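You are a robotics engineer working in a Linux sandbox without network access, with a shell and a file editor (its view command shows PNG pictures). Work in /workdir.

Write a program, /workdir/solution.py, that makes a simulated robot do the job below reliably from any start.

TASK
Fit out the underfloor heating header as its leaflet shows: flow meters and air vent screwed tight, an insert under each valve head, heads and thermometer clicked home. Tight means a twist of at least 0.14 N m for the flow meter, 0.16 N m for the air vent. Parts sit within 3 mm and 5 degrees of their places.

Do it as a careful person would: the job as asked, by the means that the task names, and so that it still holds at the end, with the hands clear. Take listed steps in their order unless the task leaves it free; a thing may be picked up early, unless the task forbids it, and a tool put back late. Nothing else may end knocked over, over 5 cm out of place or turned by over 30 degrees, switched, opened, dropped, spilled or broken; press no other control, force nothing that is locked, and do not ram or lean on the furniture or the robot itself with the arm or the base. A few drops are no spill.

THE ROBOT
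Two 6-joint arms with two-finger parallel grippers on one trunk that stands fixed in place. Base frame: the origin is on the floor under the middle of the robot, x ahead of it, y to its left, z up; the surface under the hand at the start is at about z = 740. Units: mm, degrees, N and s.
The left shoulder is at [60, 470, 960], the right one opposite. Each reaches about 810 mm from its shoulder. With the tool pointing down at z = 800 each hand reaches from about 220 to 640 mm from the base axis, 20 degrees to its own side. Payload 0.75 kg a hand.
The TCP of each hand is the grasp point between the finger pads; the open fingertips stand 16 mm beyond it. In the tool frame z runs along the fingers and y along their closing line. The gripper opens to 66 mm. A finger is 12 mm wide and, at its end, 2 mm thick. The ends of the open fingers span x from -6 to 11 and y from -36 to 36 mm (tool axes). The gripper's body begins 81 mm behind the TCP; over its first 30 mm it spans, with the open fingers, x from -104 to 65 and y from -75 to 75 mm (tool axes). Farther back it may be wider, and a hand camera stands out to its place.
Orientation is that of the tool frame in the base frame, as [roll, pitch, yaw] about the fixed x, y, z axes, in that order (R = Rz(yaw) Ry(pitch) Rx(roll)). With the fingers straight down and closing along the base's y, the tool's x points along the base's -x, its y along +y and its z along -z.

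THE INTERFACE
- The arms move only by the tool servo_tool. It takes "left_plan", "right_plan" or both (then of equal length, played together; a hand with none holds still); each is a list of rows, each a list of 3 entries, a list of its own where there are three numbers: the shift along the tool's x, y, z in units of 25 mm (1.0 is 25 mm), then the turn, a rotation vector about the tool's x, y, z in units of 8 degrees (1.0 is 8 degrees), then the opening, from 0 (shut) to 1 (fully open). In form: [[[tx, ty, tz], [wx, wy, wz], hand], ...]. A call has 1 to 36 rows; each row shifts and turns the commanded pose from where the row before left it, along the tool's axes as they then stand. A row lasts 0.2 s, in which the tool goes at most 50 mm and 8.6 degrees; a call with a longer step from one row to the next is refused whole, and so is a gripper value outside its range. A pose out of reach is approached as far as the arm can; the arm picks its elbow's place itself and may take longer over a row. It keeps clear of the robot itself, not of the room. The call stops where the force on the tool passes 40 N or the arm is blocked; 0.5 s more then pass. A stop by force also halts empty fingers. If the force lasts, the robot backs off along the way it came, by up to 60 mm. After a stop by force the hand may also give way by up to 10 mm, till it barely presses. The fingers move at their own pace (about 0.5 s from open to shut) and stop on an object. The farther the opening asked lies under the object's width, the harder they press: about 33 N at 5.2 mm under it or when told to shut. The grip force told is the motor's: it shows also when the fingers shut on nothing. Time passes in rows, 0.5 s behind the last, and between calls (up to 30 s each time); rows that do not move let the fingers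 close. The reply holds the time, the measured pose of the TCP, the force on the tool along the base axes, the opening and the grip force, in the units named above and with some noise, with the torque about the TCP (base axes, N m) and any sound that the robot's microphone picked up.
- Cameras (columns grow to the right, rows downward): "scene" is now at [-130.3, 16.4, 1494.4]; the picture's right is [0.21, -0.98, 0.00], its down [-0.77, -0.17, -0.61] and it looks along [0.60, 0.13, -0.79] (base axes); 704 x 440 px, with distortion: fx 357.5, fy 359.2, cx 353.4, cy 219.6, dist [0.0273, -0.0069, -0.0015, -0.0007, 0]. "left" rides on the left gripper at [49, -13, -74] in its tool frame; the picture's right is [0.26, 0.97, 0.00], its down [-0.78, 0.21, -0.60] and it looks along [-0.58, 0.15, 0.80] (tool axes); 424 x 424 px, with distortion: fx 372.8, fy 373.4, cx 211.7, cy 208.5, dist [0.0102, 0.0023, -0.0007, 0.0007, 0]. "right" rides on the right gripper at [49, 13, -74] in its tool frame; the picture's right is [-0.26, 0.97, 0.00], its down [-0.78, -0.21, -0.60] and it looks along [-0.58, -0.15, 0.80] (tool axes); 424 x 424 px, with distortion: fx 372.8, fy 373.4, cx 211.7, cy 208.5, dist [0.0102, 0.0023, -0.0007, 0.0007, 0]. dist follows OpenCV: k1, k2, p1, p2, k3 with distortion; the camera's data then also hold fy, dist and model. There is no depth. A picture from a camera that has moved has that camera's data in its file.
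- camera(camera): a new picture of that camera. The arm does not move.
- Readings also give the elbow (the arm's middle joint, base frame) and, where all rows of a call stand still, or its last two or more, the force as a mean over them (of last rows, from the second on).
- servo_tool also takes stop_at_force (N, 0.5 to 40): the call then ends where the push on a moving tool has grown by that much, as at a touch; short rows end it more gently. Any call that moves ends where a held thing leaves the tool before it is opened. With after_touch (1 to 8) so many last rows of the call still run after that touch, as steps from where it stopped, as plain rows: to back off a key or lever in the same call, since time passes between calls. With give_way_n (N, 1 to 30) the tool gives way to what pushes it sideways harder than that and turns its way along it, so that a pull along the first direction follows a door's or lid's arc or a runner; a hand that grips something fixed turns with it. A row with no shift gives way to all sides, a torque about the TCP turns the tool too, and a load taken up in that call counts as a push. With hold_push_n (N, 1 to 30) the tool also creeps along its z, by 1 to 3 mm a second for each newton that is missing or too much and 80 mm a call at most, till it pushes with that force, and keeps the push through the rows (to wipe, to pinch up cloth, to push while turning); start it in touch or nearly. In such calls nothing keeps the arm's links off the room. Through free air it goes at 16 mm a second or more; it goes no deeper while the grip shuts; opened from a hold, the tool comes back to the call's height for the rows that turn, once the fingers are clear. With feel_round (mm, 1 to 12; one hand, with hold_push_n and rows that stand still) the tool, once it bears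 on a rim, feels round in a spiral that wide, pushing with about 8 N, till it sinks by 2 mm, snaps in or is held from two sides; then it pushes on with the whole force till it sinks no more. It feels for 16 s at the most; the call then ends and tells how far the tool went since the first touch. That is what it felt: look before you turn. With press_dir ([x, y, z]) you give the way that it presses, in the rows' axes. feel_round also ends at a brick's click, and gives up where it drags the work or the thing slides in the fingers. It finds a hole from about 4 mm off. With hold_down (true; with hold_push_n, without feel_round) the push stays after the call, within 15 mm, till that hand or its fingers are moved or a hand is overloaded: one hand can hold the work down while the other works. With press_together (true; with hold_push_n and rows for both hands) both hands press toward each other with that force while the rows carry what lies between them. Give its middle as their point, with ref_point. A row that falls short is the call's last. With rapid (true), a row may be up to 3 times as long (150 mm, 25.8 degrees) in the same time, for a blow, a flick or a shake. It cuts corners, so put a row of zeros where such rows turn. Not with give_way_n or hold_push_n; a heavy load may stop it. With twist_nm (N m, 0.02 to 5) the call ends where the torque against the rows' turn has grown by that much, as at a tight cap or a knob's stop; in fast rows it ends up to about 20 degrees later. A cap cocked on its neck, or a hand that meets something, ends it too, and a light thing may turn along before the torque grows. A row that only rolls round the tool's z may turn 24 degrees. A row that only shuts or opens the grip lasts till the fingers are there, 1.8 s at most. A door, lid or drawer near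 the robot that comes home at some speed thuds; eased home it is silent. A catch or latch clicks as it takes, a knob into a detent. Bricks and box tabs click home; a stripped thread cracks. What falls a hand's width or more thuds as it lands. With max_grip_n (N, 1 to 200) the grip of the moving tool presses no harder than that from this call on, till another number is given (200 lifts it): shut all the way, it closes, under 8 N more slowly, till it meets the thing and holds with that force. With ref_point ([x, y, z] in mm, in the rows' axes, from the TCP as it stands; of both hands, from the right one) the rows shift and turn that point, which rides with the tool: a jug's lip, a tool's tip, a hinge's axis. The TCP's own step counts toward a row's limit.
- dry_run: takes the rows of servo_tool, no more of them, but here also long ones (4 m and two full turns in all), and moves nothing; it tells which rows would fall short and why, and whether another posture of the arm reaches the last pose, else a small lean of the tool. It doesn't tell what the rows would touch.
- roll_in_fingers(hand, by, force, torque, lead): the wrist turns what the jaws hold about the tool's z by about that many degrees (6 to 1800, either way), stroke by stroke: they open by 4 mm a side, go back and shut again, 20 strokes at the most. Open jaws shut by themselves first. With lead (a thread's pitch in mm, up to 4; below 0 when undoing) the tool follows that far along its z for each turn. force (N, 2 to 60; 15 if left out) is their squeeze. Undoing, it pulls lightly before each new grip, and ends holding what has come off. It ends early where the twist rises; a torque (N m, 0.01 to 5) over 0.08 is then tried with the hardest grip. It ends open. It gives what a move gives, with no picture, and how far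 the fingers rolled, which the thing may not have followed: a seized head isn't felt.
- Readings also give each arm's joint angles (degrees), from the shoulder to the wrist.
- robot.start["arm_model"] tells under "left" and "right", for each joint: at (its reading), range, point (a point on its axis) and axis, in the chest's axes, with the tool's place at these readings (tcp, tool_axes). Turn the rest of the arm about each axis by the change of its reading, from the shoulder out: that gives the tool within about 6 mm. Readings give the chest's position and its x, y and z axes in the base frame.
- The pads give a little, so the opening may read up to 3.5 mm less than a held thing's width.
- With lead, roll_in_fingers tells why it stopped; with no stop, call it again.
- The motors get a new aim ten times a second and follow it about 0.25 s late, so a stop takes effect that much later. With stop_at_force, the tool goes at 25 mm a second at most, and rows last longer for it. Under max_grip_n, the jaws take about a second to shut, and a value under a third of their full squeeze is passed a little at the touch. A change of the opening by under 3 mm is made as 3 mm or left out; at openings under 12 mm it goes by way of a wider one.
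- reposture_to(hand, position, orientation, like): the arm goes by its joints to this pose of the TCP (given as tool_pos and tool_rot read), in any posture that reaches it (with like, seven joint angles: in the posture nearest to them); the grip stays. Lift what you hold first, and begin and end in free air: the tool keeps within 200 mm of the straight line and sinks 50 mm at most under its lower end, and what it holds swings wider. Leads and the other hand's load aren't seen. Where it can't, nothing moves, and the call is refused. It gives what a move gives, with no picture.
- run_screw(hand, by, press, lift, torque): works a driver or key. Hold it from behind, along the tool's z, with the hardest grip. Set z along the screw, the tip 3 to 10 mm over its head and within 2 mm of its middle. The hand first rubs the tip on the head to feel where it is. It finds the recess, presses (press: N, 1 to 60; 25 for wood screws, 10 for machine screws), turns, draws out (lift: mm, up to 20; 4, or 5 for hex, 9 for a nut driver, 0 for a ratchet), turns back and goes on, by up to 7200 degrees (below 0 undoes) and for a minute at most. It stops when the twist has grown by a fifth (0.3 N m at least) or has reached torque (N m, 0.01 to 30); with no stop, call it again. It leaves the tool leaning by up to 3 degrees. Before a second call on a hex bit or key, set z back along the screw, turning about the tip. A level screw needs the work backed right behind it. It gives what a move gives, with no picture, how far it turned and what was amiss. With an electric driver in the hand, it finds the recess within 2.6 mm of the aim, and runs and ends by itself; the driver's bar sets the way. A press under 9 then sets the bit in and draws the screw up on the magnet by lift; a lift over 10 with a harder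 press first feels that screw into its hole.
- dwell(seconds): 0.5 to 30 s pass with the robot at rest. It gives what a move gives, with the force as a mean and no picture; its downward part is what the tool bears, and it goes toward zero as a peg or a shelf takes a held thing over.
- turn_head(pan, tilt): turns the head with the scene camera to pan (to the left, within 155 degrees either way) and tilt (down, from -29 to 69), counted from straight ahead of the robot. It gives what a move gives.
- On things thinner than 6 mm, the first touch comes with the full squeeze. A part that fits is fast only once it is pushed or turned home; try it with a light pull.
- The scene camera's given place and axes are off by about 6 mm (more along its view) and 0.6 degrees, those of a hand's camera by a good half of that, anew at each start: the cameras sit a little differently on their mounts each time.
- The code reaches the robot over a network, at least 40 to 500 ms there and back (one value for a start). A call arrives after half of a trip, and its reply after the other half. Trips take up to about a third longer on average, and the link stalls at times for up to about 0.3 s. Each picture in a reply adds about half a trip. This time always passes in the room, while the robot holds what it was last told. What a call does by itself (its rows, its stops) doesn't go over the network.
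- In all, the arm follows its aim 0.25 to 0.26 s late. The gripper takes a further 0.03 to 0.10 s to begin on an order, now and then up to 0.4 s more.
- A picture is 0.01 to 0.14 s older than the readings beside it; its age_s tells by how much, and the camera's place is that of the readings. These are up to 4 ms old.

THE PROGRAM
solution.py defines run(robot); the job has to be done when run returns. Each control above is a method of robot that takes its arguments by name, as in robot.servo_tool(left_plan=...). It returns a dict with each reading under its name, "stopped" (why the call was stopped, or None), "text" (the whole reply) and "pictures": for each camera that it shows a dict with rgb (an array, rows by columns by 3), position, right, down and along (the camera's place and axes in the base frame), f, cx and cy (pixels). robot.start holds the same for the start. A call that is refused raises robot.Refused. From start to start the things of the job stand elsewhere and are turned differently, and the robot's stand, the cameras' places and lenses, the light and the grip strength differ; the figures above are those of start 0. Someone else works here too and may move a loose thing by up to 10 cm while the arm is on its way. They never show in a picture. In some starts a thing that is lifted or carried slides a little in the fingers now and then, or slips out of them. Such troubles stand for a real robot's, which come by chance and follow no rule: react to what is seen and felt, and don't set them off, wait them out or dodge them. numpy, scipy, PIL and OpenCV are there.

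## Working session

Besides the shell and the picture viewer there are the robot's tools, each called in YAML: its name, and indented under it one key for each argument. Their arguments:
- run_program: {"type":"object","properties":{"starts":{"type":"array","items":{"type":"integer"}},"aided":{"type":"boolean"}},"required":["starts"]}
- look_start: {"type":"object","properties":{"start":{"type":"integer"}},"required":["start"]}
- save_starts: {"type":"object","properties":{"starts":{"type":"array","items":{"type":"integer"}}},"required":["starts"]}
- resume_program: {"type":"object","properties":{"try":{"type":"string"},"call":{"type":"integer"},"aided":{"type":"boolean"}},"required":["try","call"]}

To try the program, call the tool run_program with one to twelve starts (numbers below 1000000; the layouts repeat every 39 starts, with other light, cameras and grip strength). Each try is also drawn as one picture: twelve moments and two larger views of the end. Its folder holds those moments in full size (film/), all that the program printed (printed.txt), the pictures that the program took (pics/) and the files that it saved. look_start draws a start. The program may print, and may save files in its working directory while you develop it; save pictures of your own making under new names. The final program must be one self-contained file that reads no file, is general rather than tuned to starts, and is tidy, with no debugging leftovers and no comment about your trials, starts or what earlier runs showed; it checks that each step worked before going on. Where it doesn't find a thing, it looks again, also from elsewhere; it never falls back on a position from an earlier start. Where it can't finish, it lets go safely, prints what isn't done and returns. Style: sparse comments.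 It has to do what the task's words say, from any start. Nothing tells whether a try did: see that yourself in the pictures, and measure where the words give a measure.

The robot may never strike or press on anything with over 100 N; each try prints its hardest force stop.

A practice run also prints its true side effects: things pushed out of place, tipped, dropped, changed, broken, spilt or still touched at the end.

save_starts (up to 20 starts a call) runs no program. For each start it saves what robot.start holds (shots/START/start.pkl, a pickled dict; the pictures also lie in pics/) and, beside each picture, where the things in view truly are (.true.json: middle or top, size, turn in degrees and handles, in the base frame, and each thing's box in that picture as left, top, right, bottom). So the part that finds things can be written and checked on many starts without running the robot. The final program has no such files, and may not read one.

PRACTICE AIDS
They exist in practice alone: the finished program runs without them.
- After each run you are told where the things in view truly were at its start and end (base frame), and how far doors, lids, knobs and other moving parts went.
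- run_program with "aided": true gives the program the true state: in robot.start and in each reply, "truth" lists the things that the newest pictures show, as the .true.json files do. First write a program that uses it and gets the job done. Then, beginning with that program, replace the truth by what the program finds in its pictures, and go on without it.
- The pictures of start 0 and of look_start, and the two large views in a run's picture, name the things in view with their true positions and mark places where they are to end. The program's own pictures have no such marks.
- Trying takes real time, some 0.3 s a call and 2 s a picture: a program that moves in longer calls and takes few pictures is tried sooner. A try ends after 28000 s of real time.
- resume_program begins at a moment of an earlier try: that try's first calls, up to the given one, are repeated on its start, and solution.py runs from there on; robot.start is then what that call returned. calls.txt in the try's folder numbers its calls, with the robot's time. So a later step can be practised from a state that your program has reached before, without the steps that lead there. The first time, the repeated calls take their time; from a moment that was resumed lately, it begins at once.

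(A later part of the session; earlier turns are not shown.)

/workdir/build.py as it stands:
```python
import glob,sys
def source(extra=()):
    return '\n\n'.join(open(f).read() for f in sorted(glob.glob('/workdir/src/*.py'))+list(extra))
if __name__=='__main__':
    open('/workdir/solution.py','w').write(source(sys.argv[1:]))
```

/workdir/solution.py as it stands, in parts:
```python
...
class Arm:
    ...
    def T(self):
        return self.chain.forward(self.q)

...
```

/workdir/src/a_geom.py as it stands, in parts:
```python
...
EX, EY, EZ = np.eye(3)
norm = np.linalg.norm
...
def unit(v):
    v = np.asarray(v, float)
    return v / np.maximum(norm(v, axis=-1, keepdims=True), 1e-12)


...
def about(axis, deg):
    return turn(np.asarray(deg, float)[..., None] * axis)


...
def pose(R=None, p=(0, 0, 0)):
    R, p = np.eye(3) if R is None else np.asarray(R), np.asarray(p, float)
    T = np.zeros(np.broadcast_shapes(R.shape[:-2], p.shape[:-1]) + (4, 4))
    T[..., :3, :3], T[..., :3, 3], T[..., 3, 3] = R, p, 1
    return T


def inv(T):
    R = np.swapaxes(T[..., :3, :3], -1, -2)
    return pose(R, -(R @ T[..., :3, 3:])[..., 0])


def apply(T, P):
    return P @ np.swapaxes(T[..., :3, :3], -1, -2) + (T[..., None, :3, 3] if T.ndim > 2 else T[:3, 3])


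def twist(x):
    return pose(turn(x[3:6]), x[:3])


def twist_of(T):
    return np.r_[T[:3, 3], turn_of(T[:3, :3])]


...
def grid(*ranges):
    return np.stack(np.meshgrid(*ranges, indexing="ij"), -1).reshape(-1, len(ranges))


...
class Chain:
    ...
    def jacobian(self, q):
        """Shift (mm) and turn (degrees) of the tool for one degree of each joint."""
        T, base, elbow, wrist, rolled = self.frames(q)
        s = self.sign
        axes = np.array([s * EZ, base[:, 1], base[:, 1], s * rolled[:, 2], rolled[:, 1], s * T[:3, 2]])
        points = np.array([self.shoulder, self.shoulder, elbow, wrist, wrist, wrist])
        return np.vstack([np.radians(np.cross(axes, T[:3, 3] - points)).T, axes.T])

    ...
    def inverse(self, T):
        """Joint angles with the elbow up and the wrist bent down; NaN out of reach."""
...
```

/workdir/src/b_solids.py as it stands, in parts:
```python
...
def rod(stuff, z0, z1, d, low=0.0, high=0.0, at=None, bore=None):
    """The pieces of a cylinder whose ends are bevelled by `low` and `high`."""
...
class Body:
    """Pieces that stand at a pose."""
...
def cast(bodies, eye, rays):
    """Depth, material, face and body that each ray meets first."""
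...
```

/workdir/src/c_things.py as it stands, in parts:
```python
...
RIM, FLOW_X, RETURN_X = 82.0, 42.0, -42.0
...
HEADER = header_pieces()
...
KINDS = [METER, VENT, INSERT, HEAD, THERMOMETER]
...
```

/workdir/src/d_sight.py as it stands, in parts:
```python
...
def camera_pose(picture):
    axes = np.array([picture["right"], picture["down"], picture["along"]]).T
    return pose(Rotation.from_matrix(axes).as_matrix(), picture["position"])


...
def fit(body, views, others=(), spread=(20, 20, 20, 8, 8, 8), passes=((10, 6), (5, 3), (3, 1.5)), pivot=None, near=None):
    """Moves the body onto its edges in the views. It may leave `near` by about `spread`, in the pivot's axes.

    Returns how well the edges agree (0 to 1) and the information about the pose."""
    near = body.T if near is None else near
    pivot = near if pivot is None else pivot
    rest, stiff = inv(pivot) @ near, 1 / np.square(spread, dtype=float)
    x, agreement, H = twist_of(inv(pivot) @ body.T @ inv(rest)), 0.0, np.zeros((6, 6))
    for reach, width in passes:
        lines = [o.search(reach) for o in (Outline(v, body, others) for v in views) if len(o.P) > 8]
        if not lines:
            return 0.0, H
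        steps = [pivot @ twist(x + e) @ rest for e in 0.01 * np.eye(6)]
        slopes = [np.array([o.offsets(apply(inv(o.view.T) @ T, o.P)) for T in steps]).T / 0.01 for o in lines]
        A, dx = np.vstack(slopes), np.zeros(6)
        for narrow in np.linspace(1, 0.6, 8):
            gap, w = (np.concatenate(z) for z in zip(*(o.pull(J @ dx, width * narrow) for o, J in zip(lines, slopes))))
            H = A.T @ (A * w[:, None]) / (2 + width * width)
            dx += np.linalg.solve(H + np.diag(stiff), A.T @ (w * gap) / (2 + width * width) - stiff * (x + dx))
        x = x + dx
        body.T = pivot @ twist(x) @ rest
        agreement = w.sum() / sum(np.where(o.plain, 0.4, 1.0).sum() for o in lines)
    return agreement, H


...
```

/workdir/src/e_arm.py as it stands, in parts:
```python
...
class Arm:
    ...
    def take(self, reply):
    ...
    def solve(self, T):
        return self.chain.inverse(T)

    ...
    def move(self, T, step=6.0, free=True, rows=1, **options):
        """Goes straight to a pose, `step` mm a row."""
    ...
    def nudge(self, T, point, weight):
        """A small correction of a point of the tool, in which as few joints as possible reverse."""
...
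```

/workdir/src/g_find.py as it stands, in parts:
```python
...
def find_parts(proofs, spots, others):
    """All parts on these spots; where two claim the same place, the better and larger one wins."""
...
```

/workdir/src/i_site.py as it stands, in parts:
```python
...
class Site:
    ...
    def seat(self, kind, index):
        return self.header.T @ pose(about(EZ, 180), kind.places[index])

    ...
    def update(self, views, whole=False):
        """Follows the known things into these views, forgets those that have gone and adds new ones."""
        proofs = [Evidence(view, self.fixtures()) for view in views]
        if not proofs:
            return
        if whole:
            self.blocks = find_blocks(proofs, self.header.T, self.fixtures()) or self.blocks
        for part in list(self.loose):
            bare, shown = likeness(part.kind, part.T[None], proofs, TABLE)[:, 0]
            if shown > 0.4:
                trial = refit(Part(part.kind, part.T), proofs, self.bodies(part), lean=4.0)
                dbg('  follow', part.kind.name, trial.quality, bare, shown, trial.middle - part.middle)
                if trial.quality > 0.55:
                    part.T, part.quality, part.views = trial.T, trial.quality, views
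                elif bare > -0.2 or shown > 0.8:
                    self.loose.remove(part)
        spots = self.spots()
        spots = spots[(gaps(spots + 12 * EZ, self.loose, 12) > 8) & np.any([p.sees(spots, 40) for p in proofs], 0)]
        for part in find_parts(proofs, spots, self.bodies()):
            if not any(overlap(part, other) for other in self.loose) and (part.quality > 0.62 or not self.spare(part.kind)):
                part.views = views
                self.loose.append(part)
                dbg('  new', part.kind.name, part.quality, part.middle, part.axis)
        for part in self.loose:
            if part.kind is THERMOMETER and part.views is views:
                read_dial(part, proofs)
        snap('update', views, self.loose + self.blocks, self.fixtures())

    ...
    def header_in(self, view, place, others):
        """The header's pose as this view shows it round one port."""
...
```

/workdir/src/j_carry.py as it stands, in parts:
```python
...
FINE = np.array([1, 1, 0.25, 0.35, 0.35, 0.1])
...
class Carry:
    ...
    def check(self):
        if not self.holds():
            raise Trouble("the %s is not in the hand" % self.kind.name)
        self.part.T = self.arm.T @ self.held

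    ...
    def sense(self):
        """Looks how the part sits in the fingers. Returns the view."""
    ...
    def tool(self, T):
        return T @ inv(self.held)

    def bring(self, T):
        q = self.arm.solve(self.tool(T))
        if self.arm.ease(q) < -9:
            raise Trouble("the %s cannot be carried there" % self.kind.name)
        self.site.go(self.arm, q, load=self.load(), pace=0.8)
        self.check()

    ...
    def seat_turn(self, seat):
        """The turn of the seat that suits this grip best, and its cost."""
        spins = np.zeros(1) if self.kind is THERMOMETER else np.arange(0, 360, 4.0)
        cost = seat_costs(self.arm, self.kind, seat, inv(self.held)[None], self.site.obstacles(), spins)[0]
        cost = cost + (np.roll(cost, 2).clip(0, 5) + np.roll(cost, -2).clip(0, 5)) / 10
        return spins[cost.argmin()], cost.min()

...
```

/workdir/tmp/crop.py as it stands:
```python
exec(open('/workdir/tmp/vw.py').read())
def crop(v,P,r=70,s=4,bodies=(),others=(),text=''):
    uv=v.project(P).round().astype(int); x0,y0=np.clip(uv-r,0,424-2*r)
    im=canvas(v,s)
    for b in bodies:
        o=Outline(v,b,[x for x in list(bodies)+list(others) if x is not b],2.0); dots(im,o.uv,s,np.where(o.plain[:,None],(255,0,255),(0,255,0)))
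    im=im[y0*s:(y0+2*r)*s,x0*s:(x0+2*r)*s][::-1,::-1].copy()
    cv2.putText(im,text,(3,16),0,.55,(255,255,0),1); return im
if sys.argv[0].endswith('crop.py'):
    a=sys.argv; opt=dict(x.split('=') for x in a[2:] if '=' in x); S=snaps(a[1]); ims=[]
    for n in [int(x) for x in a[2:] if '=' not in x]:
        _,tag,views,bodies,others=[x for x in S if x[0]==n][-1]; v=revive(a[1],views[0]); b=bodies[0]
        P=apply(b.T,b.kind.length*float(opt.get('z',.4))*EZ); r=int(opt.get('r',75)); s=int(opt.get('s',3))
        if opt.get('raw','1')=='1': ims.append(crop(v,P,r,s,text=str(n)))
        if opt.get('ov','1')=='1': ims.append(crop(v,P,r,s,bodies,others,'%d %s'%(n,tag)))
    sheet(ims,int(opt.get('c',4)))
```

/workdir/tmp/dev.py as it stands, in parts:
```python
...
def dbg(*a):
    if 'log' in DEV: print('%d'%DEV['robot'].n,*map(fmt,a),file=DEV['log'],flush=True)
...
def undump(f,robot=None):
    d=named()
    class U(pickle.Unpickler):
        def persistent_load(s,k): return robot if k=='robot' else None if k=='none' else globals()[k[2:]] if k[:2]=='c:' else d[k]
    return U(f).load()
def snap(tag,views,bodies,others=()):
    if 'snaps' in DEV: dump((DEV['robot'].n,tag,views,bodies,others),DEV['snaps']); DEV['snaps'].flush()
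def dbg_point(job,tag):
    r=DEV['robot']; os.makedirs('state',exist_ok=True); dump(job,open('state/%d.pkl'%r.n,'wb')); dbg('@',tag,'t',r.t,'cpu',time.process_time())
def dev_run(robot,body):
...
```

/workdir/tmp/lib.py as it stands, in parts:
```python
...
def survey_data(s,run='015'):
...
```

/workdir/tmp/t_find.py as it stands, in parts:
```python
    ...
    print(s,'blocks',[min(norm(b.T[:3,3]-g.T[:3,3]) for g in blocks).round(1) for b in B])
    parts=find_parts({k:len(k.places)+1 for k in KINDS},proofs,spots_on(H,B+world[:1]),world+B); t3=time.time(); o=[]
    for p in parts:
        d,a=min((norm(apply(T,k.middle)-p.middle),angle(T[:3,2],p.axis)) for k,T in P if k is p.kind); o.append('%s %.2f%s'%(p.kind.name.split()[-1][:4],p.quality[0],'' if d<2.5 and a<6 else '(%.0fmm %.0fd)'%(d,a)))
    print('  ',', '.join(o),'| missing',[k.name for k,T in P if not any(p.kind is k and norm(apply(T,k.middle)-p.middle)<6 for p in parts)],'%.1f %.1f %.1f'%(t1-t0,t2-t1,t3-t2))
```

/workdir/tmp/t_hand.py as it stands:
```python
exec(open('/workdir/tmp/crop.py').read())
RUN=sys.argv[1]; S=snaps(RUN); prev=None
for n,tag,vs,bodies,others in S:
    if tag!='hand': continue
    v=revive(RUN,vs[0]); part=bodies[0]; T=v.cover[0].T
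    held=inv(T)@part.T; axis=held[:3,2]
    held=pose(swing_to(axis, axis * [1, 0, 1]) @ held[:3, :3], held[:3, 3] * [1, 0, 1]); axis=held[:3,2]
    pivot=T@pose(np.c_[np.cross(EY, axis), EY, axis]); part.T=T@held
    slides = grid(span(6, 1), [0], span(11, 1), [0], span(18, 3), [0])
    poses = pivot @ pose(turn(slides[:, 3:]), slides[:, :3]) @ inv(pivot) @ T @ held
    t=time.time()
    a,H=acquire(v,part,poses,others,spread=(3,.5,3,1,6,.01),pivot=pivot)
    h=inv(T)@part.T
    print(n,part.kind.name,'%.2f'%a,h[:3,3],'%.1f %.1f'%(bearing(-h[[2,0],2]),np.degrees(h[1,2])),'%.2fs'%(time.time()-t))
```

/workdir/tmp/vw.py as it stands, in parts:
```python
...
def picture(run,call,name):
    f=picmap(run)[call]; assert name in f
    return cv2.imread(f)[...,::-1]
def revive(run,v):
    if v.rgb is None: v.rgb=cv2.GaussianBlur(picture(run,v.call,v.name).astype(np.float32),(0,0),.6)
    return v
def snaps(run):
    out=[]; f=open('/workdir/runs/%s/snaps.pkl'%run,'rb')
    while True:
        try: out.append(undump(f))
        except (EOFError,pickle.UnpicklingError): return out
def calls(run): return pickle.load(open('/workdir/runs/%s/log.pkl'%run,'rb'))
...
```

View /workdir/tmp/a.png

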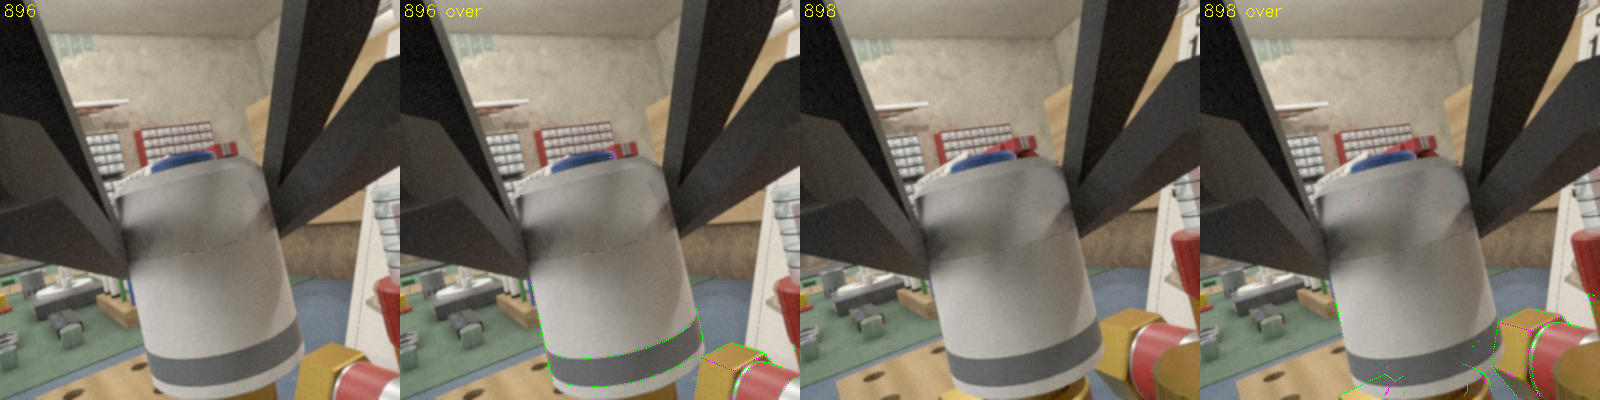

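```bash
cd /workdir && export OMP_NUM_THREADS=1 OPENBLAS_NUM_THREADS=1 && cat > tmp/x.py <<'E'
exec(open('/workdir/tmp/crop.py').read())
S=snaps('016_start0')
for n in (888,896,898):
    _,tag,vs,bodies,others=[x for x in S if x[0]==n and x[1]=='hand'][0]; v=revive('016_start0',vs[0]); b=bodies[0]
    print(n,v.eye,b.T[:3,3],b.axis,apply(inv(b.T),v.eye))
    d,st,f,o=v.cast([b]+list(others),grid(np.arange(100,330,40.),[210.])[:,::-1]); print(d,st,f,o)
    print([(getattr(x,'kind',None) and x.kind.name,x.T[:3,3].round()) for x in others])
E
python3 tmp/x.py
```

```text
888 [422.67  64.85 863.56] [469.18 153.1  820.75] [ 0. -0.  1.] [-98.41  16.02  42.66]
[83.28 81.09 79.95 79.89   inf   inf] [ 7  7  7  7 14 14] [ 0  0  0  0 -1 -1] [ 0  0  0  0 -1 -1]
[(None, array([509.,  70., 739.])), (None, array([509.,  70., 739.])), (None, array([509.,  70., 739.])), ('flow meter', array([551.,  44., 808.])), ('flow meter', array([551.,  99., 808.])), ('flow meter', array([552., 154., 808.])), ('air vent', array([551., -26., 808.])), ('valve insert', array([467.,  44., 820.])), ('valve insert', array([467.,  99., 814.])), ('valve insert', array([468., 154., 814.])), (None, array([479., 337., 739.])), (None, array([ 557., -187.,  740.])), ('valve head', array([304., 134., 759.])), ('valve head', array([ 364., -104.,  760.])), ('thermometer', array([ 375., -295.,  740.]))]
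896 [423.22  66.33 886.65] [469.54 153.88 844.95] [-0.01  0.02  1.  ] [-97.78  15.96  40.41]
[82.53 80.51 79.53 79.62   inf   inf] [ 7  7  7  7 14 14] [ 0  0  0  0 -1 -1] [ 0  0  0  0 -1 -1]
[(None, array([509.,  70., 739.])), (None, array([509.,  70., 739.])), (None, array([509.,  70., 739.])), ('flow meter', array([551.,  44., 808.])), ('flow meter', array([551.,  99., 808.])), ('flow meter', array([552., 154., 808.])), ('air vent', array([551., -26., 808.])), ('valve insert', array([467.,  44., 820.])), ('valve insert', array([467.,  99., 814.])), ('valve insert', array([468., 154., 814.])), (None, array([479., 337., 739.])), (None, array([ 557., -187.,  740.])), ('valve head', array([304., 134., 759.])), ('valve head', array([ 364., -104.,  760.])), ('thermometer', array([ 375., -295.,  740.]))]
898 [421.65  66.49 868.19] [466.99 152.63 825.99] [0.05 0.14 0.97] [-99.13  16.13  26.16]
[83.37 82.56 82.86   inf   inf   inf] [ 7  7  7 14 14 14] [ 0  0  0 -1 -1 -1] [ 0  0  0 -1 -1 -1]
[(None, array([509.,  70., 739.])), (None, array([509.,  70., 739.])), (None, array([509.,  70., 739.])), ('flow meter', array([551.,  44., 808.])), ('flow meter', array([551.,  99., 808.])), ('flow meter', array([552., 154., 808.])), ('air vent', array([551., -26., 808.])), ('valve insert', array([467.,  44., 820.])), ('valve insert', array([467.,  99., 814.])), ('valve insert', array([468., 154., 814.])), (None, array([479., 337., 739.])), (None, array([ 557., -187.,  740.])), ('valve head', array([304., 134., 759.])), ('valve head', array([ 364., -104.,  760.])), ('thermometer', array([ 375., -295.,  740.]))]
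```

```bash
cd /workdir && export OMP_NUM_THREADS=1 OPENBLAS_NUM_THREADS=1 && python3 - <<'E'
s=open('src/a_geom.py').read()
s=s.replace('''def apply(T, P):''','''def rigid(T):
    """The pose, rid of rounding errors."""
    u, _, v = np.linalg.svd(T[:3, :3])
    return pose(u @ v, T[:3, 3])


def apply(T, P):''')
open('src/a_geom.py','w').write(s)
s=open('src/d_sight.py').read()
s=s.replace("body.T = pivot @ twist(x) @ rest\n","body.T = rigid(pivot @ twist(x) @ rest)\n")
s=s.replace('''    axes = np.array([picture["right"], picture["down"], picture["along"]]).T
    return pose(Rotation.from_matrix(axes).as_matrix(), picture["position"])''','''    return rigid(pose(np.array([picture["right"], picture["down"], picture["along"]]).T, picture["position"]))''')
open('src/d_sight.py','w').write(s)
s=open('tmp/t_find.py').read()
s=s.replace("find_parts({k:len(k.places)+1 for k in KINDS},proofs,","find_parts(proofs,").replace("p.quality[0]","p.quality")
open('tmp/t_find.py','w').write(s)
E
python3 - <<'E'
exec(open('/workdir/tmp/lib.py').read())
V,*_=survey_data(0); print([t for t,v in V])
E
(python3 tmp/t_find.py survey 0 1 2 3 8 9 > tmp/o1.txt 2>&1 & python3 tmp/t_find.py survey 14 15 24 25 29 36 > tmp/o2.txt 2>&1; wait); cat tmp/o1.txt tmp/o2.txt | cut -c1-330
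```

```text
['cal', 'cal', 'cal', 'cal', 'cal', 'cal', 'cal', 'survey', 'survey', 'survey', 'cal', 'cal', 'cal', 'cal', 'cal', 'cal', 'cal', 'survey', 'survey', 'survey', 'scene']
0 blocks [np.float64(1.9), np.float64(2.5)]
   head 0.97, head 0.88, head 0.88, ther 0.89, mete 0.88, mete 0.81, mete 0.80, inse 0.89, inse 0.83, vent 0.59, inse 0.76 | missing [] 0.4 0.1 4.4
1 blocks [np.float64(1.1), np.float64(0.3)]
   head 0.86, head 0.85, head 0.84, mete 0.84, mete 0.83(3mm 5d), ther 0.81, vent 0.73, inse 0.94, inse 0.90, inse 0.81 | missing ['flow meter'] 0.4 0.1 4.7
2 blocks [np.float64(1.6), np.float64(1.2)]
   head 0.90, head 0.81, head 0.79, ther 0.83, mete 0.83, mete 0.81, inse 0.95, vent 0.67, inse 0.81 | missing ['valve insert', 'flow meter'] 0.4 0.1 4.4
3 blocks [np.float64(1.6), np.float64(0.8)]
   head 0.96, head 0.93, head 0.80, mete 0.89, mete 0.82, mete 0.80, vent 0.73, ther 0.71, inse 0.91, inse 0.81 | missing ['valve insert'] 0.4 0.1 4.6
8 blocks [np.float64(1.1), np.float64(1.6)]
   head 0.91, head 0.91, head 0.81, mete 0.92, mete 0.75, inse 0.95, mete 0.72, vent 0.64, ther 0.69, inse 0.80 | missing ['valve insert'] 0.4 0.1 5.0
9 blocks [np.float64(1.1), np.float64(0.7)]
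   head 0.92, head 0.87, head 0.84, mete 0.85, mete 0.81, mete 0.79, vent 0.70, ther 0.72, inse 0.72, inse 0.69 | missing ['valve insert'] 0.4 0.1 4.9
14 blocks [np.float64(0.9), np.float64(1.4)]
   head 0.85, head 0.82, head 0.76, mete 0.84, mete 0.83, mete 0.82, inse 0.87, vent 0.63, inse 0.85, inse 0.84 | missing ['thermometer'] 0.4 0.1 3.5
15 blocks [np.float64(0.2), np.float64(1.6)]
   head 0.94, head 0.85, mete 0.87, ther 0.82(3mm 1d), mete 0.83, vent 0.69(3mm 4d), mete 0.74, inse 0.68 | missing ['valve insert', 'valve head', 'valve insert'] 0.4 0.1 4.1
24 blocks [np.float64(0.6), np.float64(0.6)]
   head 0.87, head 0.81, head 0.76, mete 0.87, vent 0.75, ther 0.76, mete 0.76, mete 0.73, inse 0.84, inse 0.80 | missing ['valve insert'] 0.4 0.1 4.5
25 blocks [np.float64(1.2), np.float64(1.0)]
   head 0.91, head 0.87, head 0.85, ther 0.85, vent 0.74, mete 0.76, mete 0.73, inse 0.85, mete 0.54 | missing ['valve insert', 'valve insert'] 0.4 0.1 5.0
29 blocks [np.float64(0.7), np.float64(1.2)]
   head 0.95, head 0.88(3mm 1d), head 0.87(3mm 1d), mete 0.79, ther 0.75, mete 0.75(3mm 1d), mete 0.65, inse 0.79, inse 0.73, inse 0.62(288mm 2d), inse 0.60 | missing ['air vent'] 0.4 0.1 3.2
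36 blocks [np.float64(1.2), np.float64(1.0)]
   head 0.90, head 0.85, head 0.82, ther 0.89, mete 0.85, mete 0.77, mete 0.75, inse 0.93, inse 0.92, inse 0.92 | missing ['air vent'] 0.4 0.1 4.6
```

```bash
cd /workdir && export OMP_NUM_THREADS=1 OPENBLAS_NUM_THREADS=1 && (python3 tmp/t_find.py cal,survey 0 1 2 3 8 9 > tmp/o1.txt 2>&1 & python3 tmp/t_find.py cal,survey 14 15 24 25 29 36 > tmp/o2.txt 2>&1; wait); cat tmp/o1.txt tmp/o2.txt | grep -v blocks | cut -c1-330; sed -n 1,25p runs/016_start0/log.txt | cut -c1-150
```

```text
   head 0.95, head 0.86, head 0.79, ther 0.85, vent 0.71, mete 0.71, mete 0.70, mete 0.65(3mm 4d), inse 0.75, inse 0.63 | missing ['valve insert'] 1.5 0.4 11.1
   head 0.86, head 0.84, head 0.79, mete 0.91, mete 0.85, mete 0.81, vent 0.70, ther 0.74, inse 0.79, inse 0.79, inse 0.73 | missing [] 1.4 0.3 12.3
   head 0.85, head 0.79, head 0.72(3mm 1d), mete 0.82, mete 0.79, mete 0.74, ther 0.67, vent 0.58, inse 0.77, inse 0.63 | missing ['valve insert'] 1.4 0.4 12.9
   head 0.87, head 0.81, head 0.79, mete 0.85, mete 0.84, vent 0.70, mete 0.73, inse 0.83, inse 0.70 | missing ['valve insert', 'thermometer'] 1.5 0.3 12.0
   head 0.89(3mm 1d), head 0.84, head 0.80, mete 0.79, mete 0.78, vent 0.68, mete 0.73, ther 0.67, inse 0.74, inse 0.73, inse 0.73 | missing [] 1.4 0.3 12.6
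   head 0.87, head 0.86, head 0.86, mete 0.78, mete 0.76, vent 0.69, ther 0.71, mete 0.62, inse 0.70, inse 0.68, inse 0.67 | missing [] 1.5 0.4 11.5
   head 0.82, head 0.79, mete 0.82, mete 0.81, head 0.68, mete 0.80, vent 0.67, ther 0.63, inse 0.78, inse 0.71 | missing ['valve insert'] 1.5 0.4 9.4
   head 0.87, head 0.87, head 0.84, mete 0.78, mete 0.76, vent 0.70, mete 0.73, ther 0.71, inse 0.64, inse 0.64 | missing ['valve insert'] 1.4 0.3 11.3
   head 0.87, head 0.84, head 0.82, mete 0.79, ther 0.77, mete 0.72, vent 0.66, mete 0.69, inse 0.82, inse 0.71, inse 0.70 | missing [] 1.5 0.4 13.9
   head 0.86, head 0.83, head 0.78, mete 0.88, ther 0.79, mete 0.79, mete 0.72, vent 0.66, inse 0.79, inse 0.76, inse 0.75 | missing [] 1.5 0.3 16.3
   head 0.93, head 0.87, head 0.75, mete 0.79, mete 0.77, ther 0.69(2mm 7d), mete 0.69, vent 0.59, inse 0.73, inse 0.73, inse 0.71 | missing [] 1.5 0.3 13.5
   head 0.80, head 0.80, head 0.76, mete 0.81, mete 0.79, ther 0.77(4mm 2d), mete 0.76, inse 0.74, inse 0.73, vent 0.53, inse 0.72 | missing [] 1.5 0.4 10.8
6 moved since reply [-0.1 0.0 0.0 -0.0 -0.1 -0.1]
8 moved since reply [0.0 0.1 -0.1 0.0 0.0 0.0]
10 moved since reply [-0.0 -0.1 0.3 0.0 -0.2 0.1]
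13 moved since reply [0.0 -0.0 0.1 0.0 -0.1 -0.1]
15 moved since reply [0.1 -0.1 0.1 0.0 -0.2 0.0]
18 moved since reply [0.0 0.1 -0.1 -0.1 0.1 0.1]
20 moved since reply [-0.0 -0.0 0.1 -0.0 -0.1 0.1]
20 calibrated left 7 [-0.3 -0.1 0.5 1.5 -1.5 1.5] [508.6 67.6 737.6 0.0 0.0 -0.2]
23 moved since reply [0.0 -0.0 0.0 0.3 -0.2 -0.1]
25 moved since reply [-0.0 0.0 -0.0 -0.0 0.0 0.1]
27 moved since reply [0.0 0.2 -0.3 -0.2 0.1 0.2]
29 moved since reply [0.0 0.1 -0.1 0.0 0.1 0.0]
31 moved since reply [-0.0 -0.1 0.3 -0.1 -0.1 0.2]
33 moved since reply [-0.0 -0.1 0.4 0.0 -0.3 -0.1]
36 moved since reply [-0.0 0.1 -0.2 0.1 0.0 -0.1]
36 calibrated right 7 [-1.8 -0.1 -0.1 4.4 0.7 2.3] [509.2 69.5 739.2 0.0 0.0 -0.3]
36 survey 13 0.96
38 moved since reply [0.0 -0.0 0.1 0.0 -0.1 0.1]
40 moved since reply [-0.0 0.0 -0.0 0.1 -0.0 -0.1]
43 moved since reply [0.0 0.0 0.0 0.0 -0.1 0.0]
45 moved since reply [0.0 -0.0 0.0 -0.1 -0.2 0.0]
47 moved since reply [0.1 0.0 -0.0 -0.1 -0.0 0.1]
51 moved since reply [0.0 -0.0 0.1 -0.0 -0.1 0.1]
53 moved since reply [0.0 0.0 0.0 -0.0 -0.1 0.0]
55 moved since reply [-0.0 0.0 0.0 0.2 -0.1 -0.3]
```

```bash
cd /workdir && ls runs | tail -4 && grep -n "def rigid\|def rod\|class Vague\|^RIM\|^STIFF" src/*.py && cat tmp/resume.json
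cat tmp/exp8.py
```

```text
015_start8
015_start9
016_start0
017_start0
src/a_geom.py:67:def rigid(T):
src/b_solids.py:68:class Vague(Round):
src/b_solids.py:116:def rod(stuff, z0, z1, d, low=0.0, high=0.0, at=None, bore=None):
src/c_things.py:4:RIM, FLOW_X, RETURN_X = 82.0, 42.0, -42.0
src/e_arm.py:7:STIFFNESS = np.array([3.0, 6.5, 7.5, 1.3, 2.4, 0.31])  # N m for each degree that a joint lags
{"try":"016_start0","call":188}
def run(robot):
    def body(job,resumed):
        site=job.site; part=site.fitted[METER,2]; arm,G,(a,b)=plan_strokes(site.arms,Part(METER,site.seat(METER,2)),site.obstacles(part)); rng=np.random.default_rng(0); out=[]
        def note(tag):
            out.append((tag,arm.chain.inverse(arm.command),arm.angles.copy(),arm.read.copy(),arm.command.copy(),arm.reply)); pickle.dump((out,arm.chain.__dict__),open('exp.pkl','wb'))
        for spin in ((a+b)/2,b+8):
            T=spun(pose(None,part.foot),spin)@G; site.go(arm,arm.solve(T@BACK)); arm.hand(36); arm.move(T,3); arm.hand(0); arm.relax(); note('zero'); base=arm.chain.inverse(arm.command)
            J=np.degrees(arm.chain.jacobian(arm.q)[:3])/1000; u=unit((T[:3,3]-arm.chain.shoulder)*[1,1,0]); v=np.cross(EZ,u); K=np.array([2.4,7,5,1.5,2.2,.3])
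            for F in [-18*EZ,-9*EZ,14*EZ,14*u,-14*u,12*v,-12*v,-14*EZ+10*u,-14*EZ-10*u,-14*EZ+8*v,-14*EZ-8*v,-20*EZ]:
                for c,tag in((base+J.T@F/K,'push'),(base,'back')):
                    c0=arm.chain.inverse(arm.command); arm.send(arm.chain.forward(np.vstack([np.linspace(c0,c,5)[1:],[c]*4]))); note((tag,F,spin))
            arm.relax(); arm.hand(40); arm.move(T@BACK)
        T=spun(pose(None,part.foot+45*EZ),(a+b)/2)@G@BACK; site.go(arm,arm.solve(T)); arm.move(shifted(T,-10*EZ),3); note('start')
        for tag,d,n in(('still',np.zeros(3),4),('down',-.25*EZ,16),('side',.25*v,16),('down1',-1*EZ,10)):
            for k in range(n): arm.send([shifted(arm.command,d)]); note(tag)
        for j in(4,0,5):
            for k in range(16): arm.send([arm.chain.forward(arm.chain.inverse(arm.command)+.08*np.eye(6)[j])]); note('J%d'%(j+1))
    dev_run(robot,body)
```

```bash
cd /workdir && cat > tmp/exp9.py <<'E'
def run(robot):
    def body(job,resumed):
        site=job.site; c=job.carry; arm=c.arm; kind=c.kind; index=2; place=kind.places[index]
        c.held=rigid(c.held); seat=site.seat(kind,index); c.sense()
        spin,header=c.seat_turn(seat)[0],site.header.T
        over=lambda h: header@pose(None,[*place[:2],RIM+h])@pose(about(EZ,180+spin))
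        def standing():
            c.check(); return twist_of(inv(over(0))@c.part.T)
        def look(tag):
            nonlocal header
            view=c.sense(); header=site.header_in(view,place,[c.part]); dbg(tag,standing()); snap('over',[view],[c.part,Body(HEADER,header)],site.bodies(site.header))
        c.bring(over(42)); c.sense()
        arm.move(c.tool(over(15)),4); look('15')
        arm.move(c.tool(over(7)),2); look('7')
        arm.nudge(c.tool(over(3)),c.held[:3,3],FINE); look('3')
        if norm(standing()[:2])>.6: arm.nudge(c.tool(over(1.5)),c.held[:3,3],FINE); look('1.5')
        dbg('tool z in seat axes',(inv(over(0))@arm.T)[:3,2],'radial',over(0)[:3,:3].T@unit((arm.T[:3,3]-arm.chain.shoulder)*[1,1,0]))
        dbg_point(job,'rim')
        def down():
            dq=np.linalg.solve(arm.chain.jacobian(arm.q),np.r_[-EZ,0,0,0]); return unit(arm.read[:3,:3].T@(arm.chain.jacobian(arm.angles)[:3]@dq)).tolist()
        still=[[0,0,0],[0,0,0],0.0]
        for F,opt in((8,dict(feel_round=3)),(14,dict(feel_round=2)),(20,dict(feel_round=2)),(25,{})):
            r=robot.servo_tool(**{arm.name+'_plan':[still]*10},hold_push_n=F,press_dir=down(),**opt); arm.take(r)
            dbg('F',F,r['t'],r['stopped'],standing(),r[arm.name+'_ft_force'],arm.width); look('after')
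            if standing()[2]<-17: break
    dev_run(robot,body)
E
python3 build.py tmp/dev.py tmp/exp9.py; echo '{"try":"016_start0","call":678}' > tmp/resume.json
```

```text
(no output)
```

resume_program:
  try: "016_start0"
  call: 678

```text
start 0: the program ran to its end; ended at 1805 s after 19 calls; force stops 0; side effects: ufh insert2 is still touched; picture: runs/018_start0/film.png
truly, at the start (base frame, mm): valve insert middle [618.0, 460.0, 758.0], turned -131.0 degrees; valve insert middle [414.0, 86.0, 758.0], turned 119.0 degrees; valve insert middle [377.0, 31.0, 758.0], turned -17.0 degrees; flow meter middle [363.0, 222.0, 753.0], turned -13.0 degrees; valve head middle [462.0, -134.0, 760.0], turned 82.0 degrees; flow meter middle [368.0, 329.0, 753.0], turned -38.0 degrees; valve head middle [329.0, 136.0, 760.0], turned -174.0 degrees; flow meter middle [364.0, 422.0, 753.0], turned -91.0 degrees; valve head middle [338.0, -113.0, 760.0], turned 18.0 degrees; air vent middle [583.0, -107.0, 756.0], turned -100.0 degrees; thermometer middle [373.0, -292.0, 755.0], turned 123.0 degrees; drilled block middle [477.0, 338.0, 750.0], turned -90.0 degrees; drilled block middle [557.0, -186.0, 751.0], turned -90.0 degrees; leaflet middle [721.0, 70.0, 873.0], turned -90.0 degrees
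truly, at the end (base frame, mm): valve insert middle [618.0, 460.0, 758.0], turned -131.0 degrees; valve insert middle [414.0, 86.0, 758.0], turned 119.0 degrees; valve insert middle [468.0, 44.0, 831.0], turned -17.0 degrees; flow meter middle [549.0, 155.0, 844.0], turned 120.0 degrees; valve head middle [462.0, -134.0, 760.0], turned 82.0 degrees; flow meter middle [549.0, 100.0, 844.0], turned 103.0 degrees; valve head middle [329.0, 136.0, 760.0], turned -174.0 degrees; flow meter middle [549.0, 45.0, 844.0], turned 112.0 degrees; valve head middle [338.0, -113.0, 760.0], turned 18.0 degrees; air vent middle [549.0, -25.0, 844.0], turned -112.0 degrees; thermometer middle [373.0, -292.0, 755.0], turned 123.0 degrees; leaflet middle [721.0, 70.0, 873.0], turned -90.0 degrees; drilled block middle [554.0, -187.0, 751.0], turned -90.0 degrees; drilled block middle [477.0, 338.0, 750.0], turned -90.0 degrees; red tray middle [462.0, -480.0, 752.0], turned -90.0 degrees
```

```bash
cd /workdir && grep -v "moved since\|header" runs/018_start0/log.txt | cut -c1-330
```

```text
679     in hand 0.48 slid [-1.2 0.4 -0.3 -0.7 0.4 -0.0] slant 48.95 w 20.00
681     in hand 0.56 slid [-0.1 0.0 0.0 -0.4 -0.1 0.0] slant 48.85 w 20.00
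683     in hand 0.40 slid [2.6 0.0 -0.9 0.8 2.7 -0.0] slant 51.54 w 20.00
683 15 [-1.2 0.5 7.5 1.7 2.5 -0.1]
685     in hand 0.44 slid [-3.5 -0.1 0.8 -0.2 -3.3 0.1] slant 48.27 w 20.00
685 7 [-2.8 -1.9 8.3 -1.1 -2.8 -0.4]
687     in hand 0.37 slid [2.9 0.1 -1.1 -0.0 3.1 -0.0] slant 51.38 w 20.00
687 3 [2.2 1.0 1.8 -0.1 1.0 -1.7]
689     in hand 0.39 slid [0.6 0.0 -0.1 -0.3 1.1 -0.0] slant 52.44 w 20.00
689 1.5 [1.4 -0.5 2.2 0.3 1.6 -2.4]
689 tool z in seat axes [0.7 -0.2 -0.6] radial [0.6 -0.8 0.0]
689 @ rim t 1745.30 cpu 3.25
689 F 8 1764.60 None [4.8 -2.7 -9.8 -0.1 0.2 -2.4] [1.0 6.0 9.6] 18.90
690     in hand 0.35 slid [-3.9 -0.2 2.7 2.2 4.3 0.0] slant 56.74 w 18.90
690 after [-0.6 -0.2 -7.3 3.1 3.9 -2.3]
690 F 14 1782.60 None [-0.3 -0.6 -7.8 3.2 3.4 -3.7] [-2.6 -2.4 13.4] 18.90
691     in hand 0.41 slid [-0.0 0.0 0.1 -0.4 0.1 0.0] slant 56.82 w 18.90
691 after [-0.6 -0.4 -7.3 2.8 3.7 -3.8]
691 F 20 1800.60 None [-0.9 -0.7 -7.3 2.6 3.7 -2.0] [-2.8 10.8 15.5] 18.20
692     in hand 0.34 slid [-0.9 0.2 0.4 0.0 -4.8 -0.1] slant 52.07 w 18.20
692 after [0.3 -0.8 -6.9 1.3 -0.9 -2.2]
692 F 25 1804.30 None [6.7 -2.0 -10.3 0.9 -2.6 -2.2] [-5.0 13.1 27.8] 17.90
693     in hand 0.51 slid [-1.7 -0.3 1.1 -0.2 15.8 0.2] slant 67.89 w 17.90
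693 after [-1.2 0.4 -8.6 4.9 12.7 -2.1]
693 END t 1745.30 cpu 4.57
```

```bash
cd /workdir && export OMP_NUM_THREADS=1 OPENBLAS_NUM_THREADS=1 && tail -22 runs/018_start0/calls.txt | tr '\n' ';'; ls runs/018_start0/pics | tail -12 | tr '\n' ' '; python3 tmp/crop.py 018_start0 683 685 687 689 r=90 s=2; python3 tmp/t_hand.py 018_start0 | head -6
```

```text
676 1726.8 s servo_tool;677 1730.1 s servo_tool;678 1730.5 s camera;679 1731.1 s camera;680 1734.7 s servo_tool;681 1735.1 s camera;682 1738.2 s servo_tool;683 1738.6 s camera;684 1741.0 s servo_tool;685 1741.3 s camera;686 1743.1 s servo_tool;687 1743.5 s camera;688 1745.3 s servo_tool;689 1745.8 s camera;690 1764.6 s servo_tool;691 1765.1 s camera;692 1782.6 s servo_tool;693 1783.0 s camera;694 1800.6 s servo_tool;695 1800.9 s camera;696 1804.3 s servo_tool;697 1804.7 s camera;752_left.json 752_left.png 754_left.json 754_left.png 756_left.json 756_left.png 759_left.json 759_left.png 761_left.json 761_left.png 763_left.json 763_left.png 679 valve insert 0.49 [18.38 -0.44 17.67] 48.6 1.1 0.24s
681 valve insert 0.56 [18.39 -0.55 17.73] 48.8 1.4 0.22s
683 valve insert 0.56 [18.41 -0.6  17.63] 48.8 1.2 0.22s
685 valve insert 0.39 [18.55 -0.66 15.6 ] 44.7 0.5 0.22s
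687 valve insert 0.54 [18.43 -0.59 17.62] 48.8 1.2 0.22s
689 valve insert 0.49 [18.47 -0.58 17.44] 48.6 1.2 0.22sTraceback (most recent call last):
  File "/workdir/tmp/t_hand.py", line 5, in <module>
    v=revive(RUN,vs[0]); part=bodies[0]; T=v.cover[0].T
  File "<string>", line 14, in revive
  File "<string>", line 11, in picture
KeyError: 690
```

View /workdir/tmp/a.png

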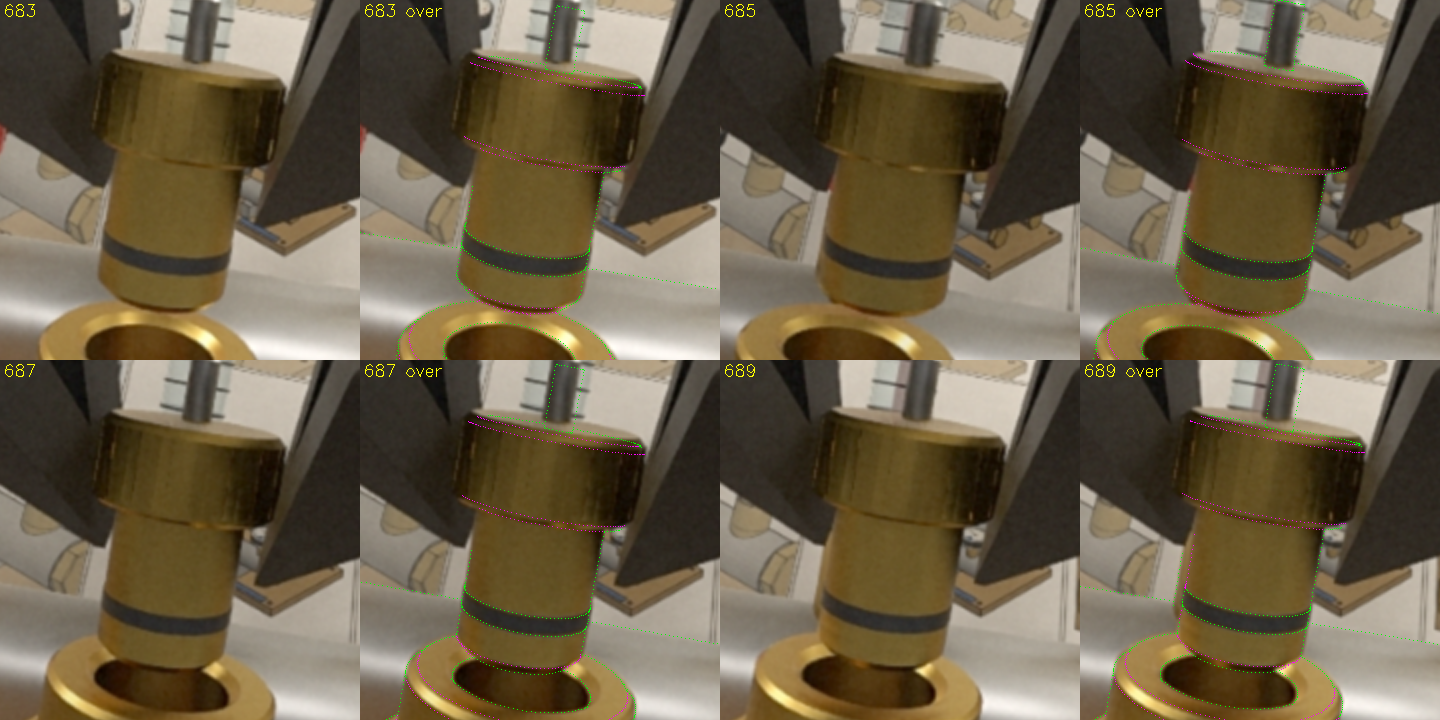

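```bash
cd /workdir && grep "moved since\|header" runs/018_start0/log.txt | cut -c1-130 | head -14; python3 - <<'E'
exec(open('/workdir/tmp/vw.py').read())
for n,k,a,r in calls('018_start0'):
    if k=='servo_tool': print(n,len(a['left_plan']),r['t'],r['left_tool_pos'],r['left_tool_rot'],r['left_ft_force'])
for n,tag,vs,b,o in snaps('018_start0')[:10]: print(n,tag,b[0].foot,b[-1].T[:3,3])
E
```

```text
683     header 0.39 [0.7 -0.1 0.4 0.3 0.1 0.2]
685     header 0.37 [0.8 -0.1 0.3 0.2 0.1 0.3]
687     header 0.39 [0.5 -0.1 0.4 0.3 0.0 0.3]
689     header 0.40 [0.7 -0.1 0.4 0.3 0.0 0.3]
690     header 0.40 [0.6 -0.1 0.6 0.2 -0.1 0.3]
691     header 0.41 [0.9 -0.3 0.3 0.2 -0.2 0.2]
692     header 0.41 [0.7 -0.2 0.4 0.2 -0.2 0.3]
693     header 0.47 [1.0 -0.3 0.2 0.2 -0.2 0.3]
680 11 1734.7 [468.3, 44.5, 895.8] [174.6, 50.1, 164.7] [-1.8, 2.2, 3.1]
682 9 1738.2 [464.6, 43.1, 859.6] [173.3, 49.6, 163.4] [-1.1, 1.5, 3.5]
684 5 1741.0 [464.3, 40.7, 859.5] [175.0, 52.4, 164.3] [1.7, -1.9, 4.7]
686 2 1743.1 [467.8, 44.3, 854.0] [174.8, 51.6, 162.9] [-0.5, -3.2, 3.2]
688 2 1745.3 [466.9, 42.5, 854.3] [174.0, 51.9, 161.5] [1.4, -2.8, 3.7]
679 hand [380.73  31.96 798.59] [380.73  31.96 798.59]
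681 hand [468.94  45.55 866.47] [468.94  45.55 866.47]
683 hand [466.57  45.02 829.1 ] [466.57  45.02 829.1 ]
683 over [466.57  45.02 829.1 ] [509.67  70.04 739.69]
685 hand [465.24  42.43 829.76] [465.24  42.43 829.76]
685 over [465.24  42.43 829.76] [509.74  69.82 739.46]
687 hand [469.68  45.81 823.41] [469.68  45.81 823.41]
687 over [469.68  45.81 823.41] [509.51  70.07 739.7 ]
689 hand [469.2   44.2  823.75] [469.2   44.2  823.75]
689 over [469.2   44.2  823.75] [509.7   70.04 739.69]
```

```bash
cd /workdir && cat tmp/plant.py; cat > tmp/x.py <<'E'
exec(open('/workdir/tmp/vw.py').read())
job=undump(open('runs/016_start0/state/678.pkl','rb')); arm=job.carry.arm; C=arm.command; ch=arm.chain
print(arm.way,arm.slack.x,sep='\n'); print('cmd',ch.inverse(C),'q',arm.angles)
for n,k,a,r in calls('018_start0'):
    if k=='servo_tool':
        for t,w,h in a['left_plan']:
            C=C@twist(np.r_[np.array(t)*25,np.array(w)*8])
            if n<684: print('    ',ch.inverse(C))
        arm.take(r); print(n,'q',arm.angles,'lag',ch.inverse(C)-arm.angles)
E
python3 tmp/x.py
```

```text
exec(open('/workdir/tmp/vw.py').read().split("if __name__")[0])
def plant(run,name):
    start=pickle.load(open('/workdir/shots/%d/start.pkl'%(int(run.split('start')[1])%39),'rb'))
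    ch=Chain(start['arm_model'][name],start['chest position']); out=[]; C=None
    rd=lambda r:pose(Rotation.from_euler('xyz',r[name+'_tool_rot'],degrees=True).as_matrix(),r[name+'_tool_pos'])
    for n,k,a,r in calls(run):
        rows=[]
        if k=='reposture_to' and a['hand']==name: C=pose(Rotation.from_euler('xyz',a['orientation'],degrees=True).as_matrix(),a['position']); rows=[ch.inverse(C)]
        elif k=='servo_tool' and name+'_plan' in a and C is not None:
            for t,w,h in a[name+'_plan']: C=C@twist(np.r_[np.array(t)*25,np.array(w)*8]); rows.append(ch.inverse(C))
            if r['stopped']: C=rd(r)
        else: continue
        q=ch.inverse(rd(r)); J=ch.jacobian(q); F=np.array(r[name+'_ft_force']); M=np.array(r[name+'_wrist_torque'])
        tau=-(np.degrees(J[:3]).T@F/1000+J[3:].T@M)
        out.append(dict(n=n,k=k,cmd=ch.inverse(C),rows=np.array(rows),q=q,tau=tau,load=ch.load(q),F=F,M=M,t=r['t'],w=r[name+'_grip_width']))
    return ch,out
def scatter(x,y,c=None,size=300,text=''):
    im=np.full((size,size,3),255,np.uint8); lo,hi=np.array([x.min(),y.min()]),np.array([x.max(),y.max()]); f=lambda p:((np.array(p)-lo)/(hi-lo+1e-9)*(size-20)+10).astype(int)*[1,-1]+[0,size]
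    o=f([0,0]); cv2.line(im,(int(o[0]),0),(int(o[0]),size),(200,200,200)); cv2.line(im,(0,int(o[1])),(size,int(o[1])),(200,200,200))
    c=np.zeros(len(x)) if c is None else (c-c.min())/(np.ptp(c)+1e-9); cols=cv2.applyColorMap((c*255).astype(np.uint8)[:,None],cv2.COLORMAP_JET)[:,0,::-1]
    for p,k in zip(np.c_[x,y],cols): cv2.circle(im,tuple(map(int,f(p))),2,tuple(map(int,k)),-1)
    cv2.putText(im,'%s x %.2f..%.2f y %.2f..%.2f'%(text,lo[0],hi[0],lo[1],hi[1]),(2,12),0,.38,(0,0,0)); return im
[-1. -1.  1.  1.  1. -1.]
[[-0.01  0.    0.12  0.    0.03]
 [-0.01 -1.6   0.49  0.78  0.01]
 [-0.32  0.    0.17  0.3  -0.26]
 [ 0.02 -0.29  0.18  0.08  0.19]
 [ 0.05 -0.26  0.26  0.06  0.14]
 [-0.07  0.    0.18  0.   -0.23]]
cmd [ 67.17  33.93  97.86 -77.34  40.1  111.74] q [ 67.11  36.42  98.08 -77.6   39.5  112.17]
     [ 66.97  33.94  97.14 -77.34  40.02 111.72]
     [ 65.41  32.79  95.12 -74.91  40.21 107.7 ]
     [ 63.85  31.64  93.1  -72.49  40.39 103.68]
     [ 62.3   30.5   91.09 -70.07  40.57  99.67]
     [ 60.74  29.35  89.07 -67.64  40.75  95.65]
     [ 59.18  28.21  87.05 -65.22  40.94  91.63]
     [ 57.62  27.08  85.04 -62.79  41.12  87.61]
     [ 57.62  31.05  85.04 -62.79  41.13  87.61]
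     [ 57.62  32.71  85.05 -62.79  41.13  87.61]
     [ 57.62  34.38  85.05 -62.78  41.14  87.61]
     [ 57.62  34.38  85.05 -62.78  41.14  87.61]
680 q [ 57.58  34.37  85.78 -62.78  41.    87.81] lag [ 0.04  0.01 -0.73 -0.01  0.13 -0.2 ]
     [ 57.61  34.39  85.87 -63.31  40.65  88.06]
     [ 57.63  34.77  86.   -63.8   40.44  88.66]
     [ 57.91  35.14  86.12 -64.28  40.23  89.26]
     [ 57.93  35.53  86.23 -64.77  40.02  89.86]
     [ 57.96  35.92  86.33 -65.26  39.82  90.46]
     [ 57.98  36.31  86.43 -65.75  39.62  91.07]
     [ 58.    36.71  86.51 -66.24  39.43  91.67]
     [ 58.03  37.11  86.59 -66.73  39.24  92.27]
     [ 58.05  37.52  86.66 -67.23  39.06  92.87]
682 q [ 58.06  38.14  86.62 -67.    39.72  93.15] lag [-0.   -0.62  0.04 -0.23 -0.66 -0.28]
684 q [ 58.43  38.16  88.29 -73.32  38.75 100.14] lag [-0.01 -0.57  0.26 -0.86 -0.23  0.39]
686 q [ 57.45  38.19  89.02 -73.66  36.77  99.32] lag [-0.17 -0.4  -0.07 -0.52 -0.28  0.01]
688 q [ 57.63  38.22  89.12 -74.49  36.64  99.35] lag [ 0.11 -0.43  0.1  -0.6  -0.15 -0.01]
```

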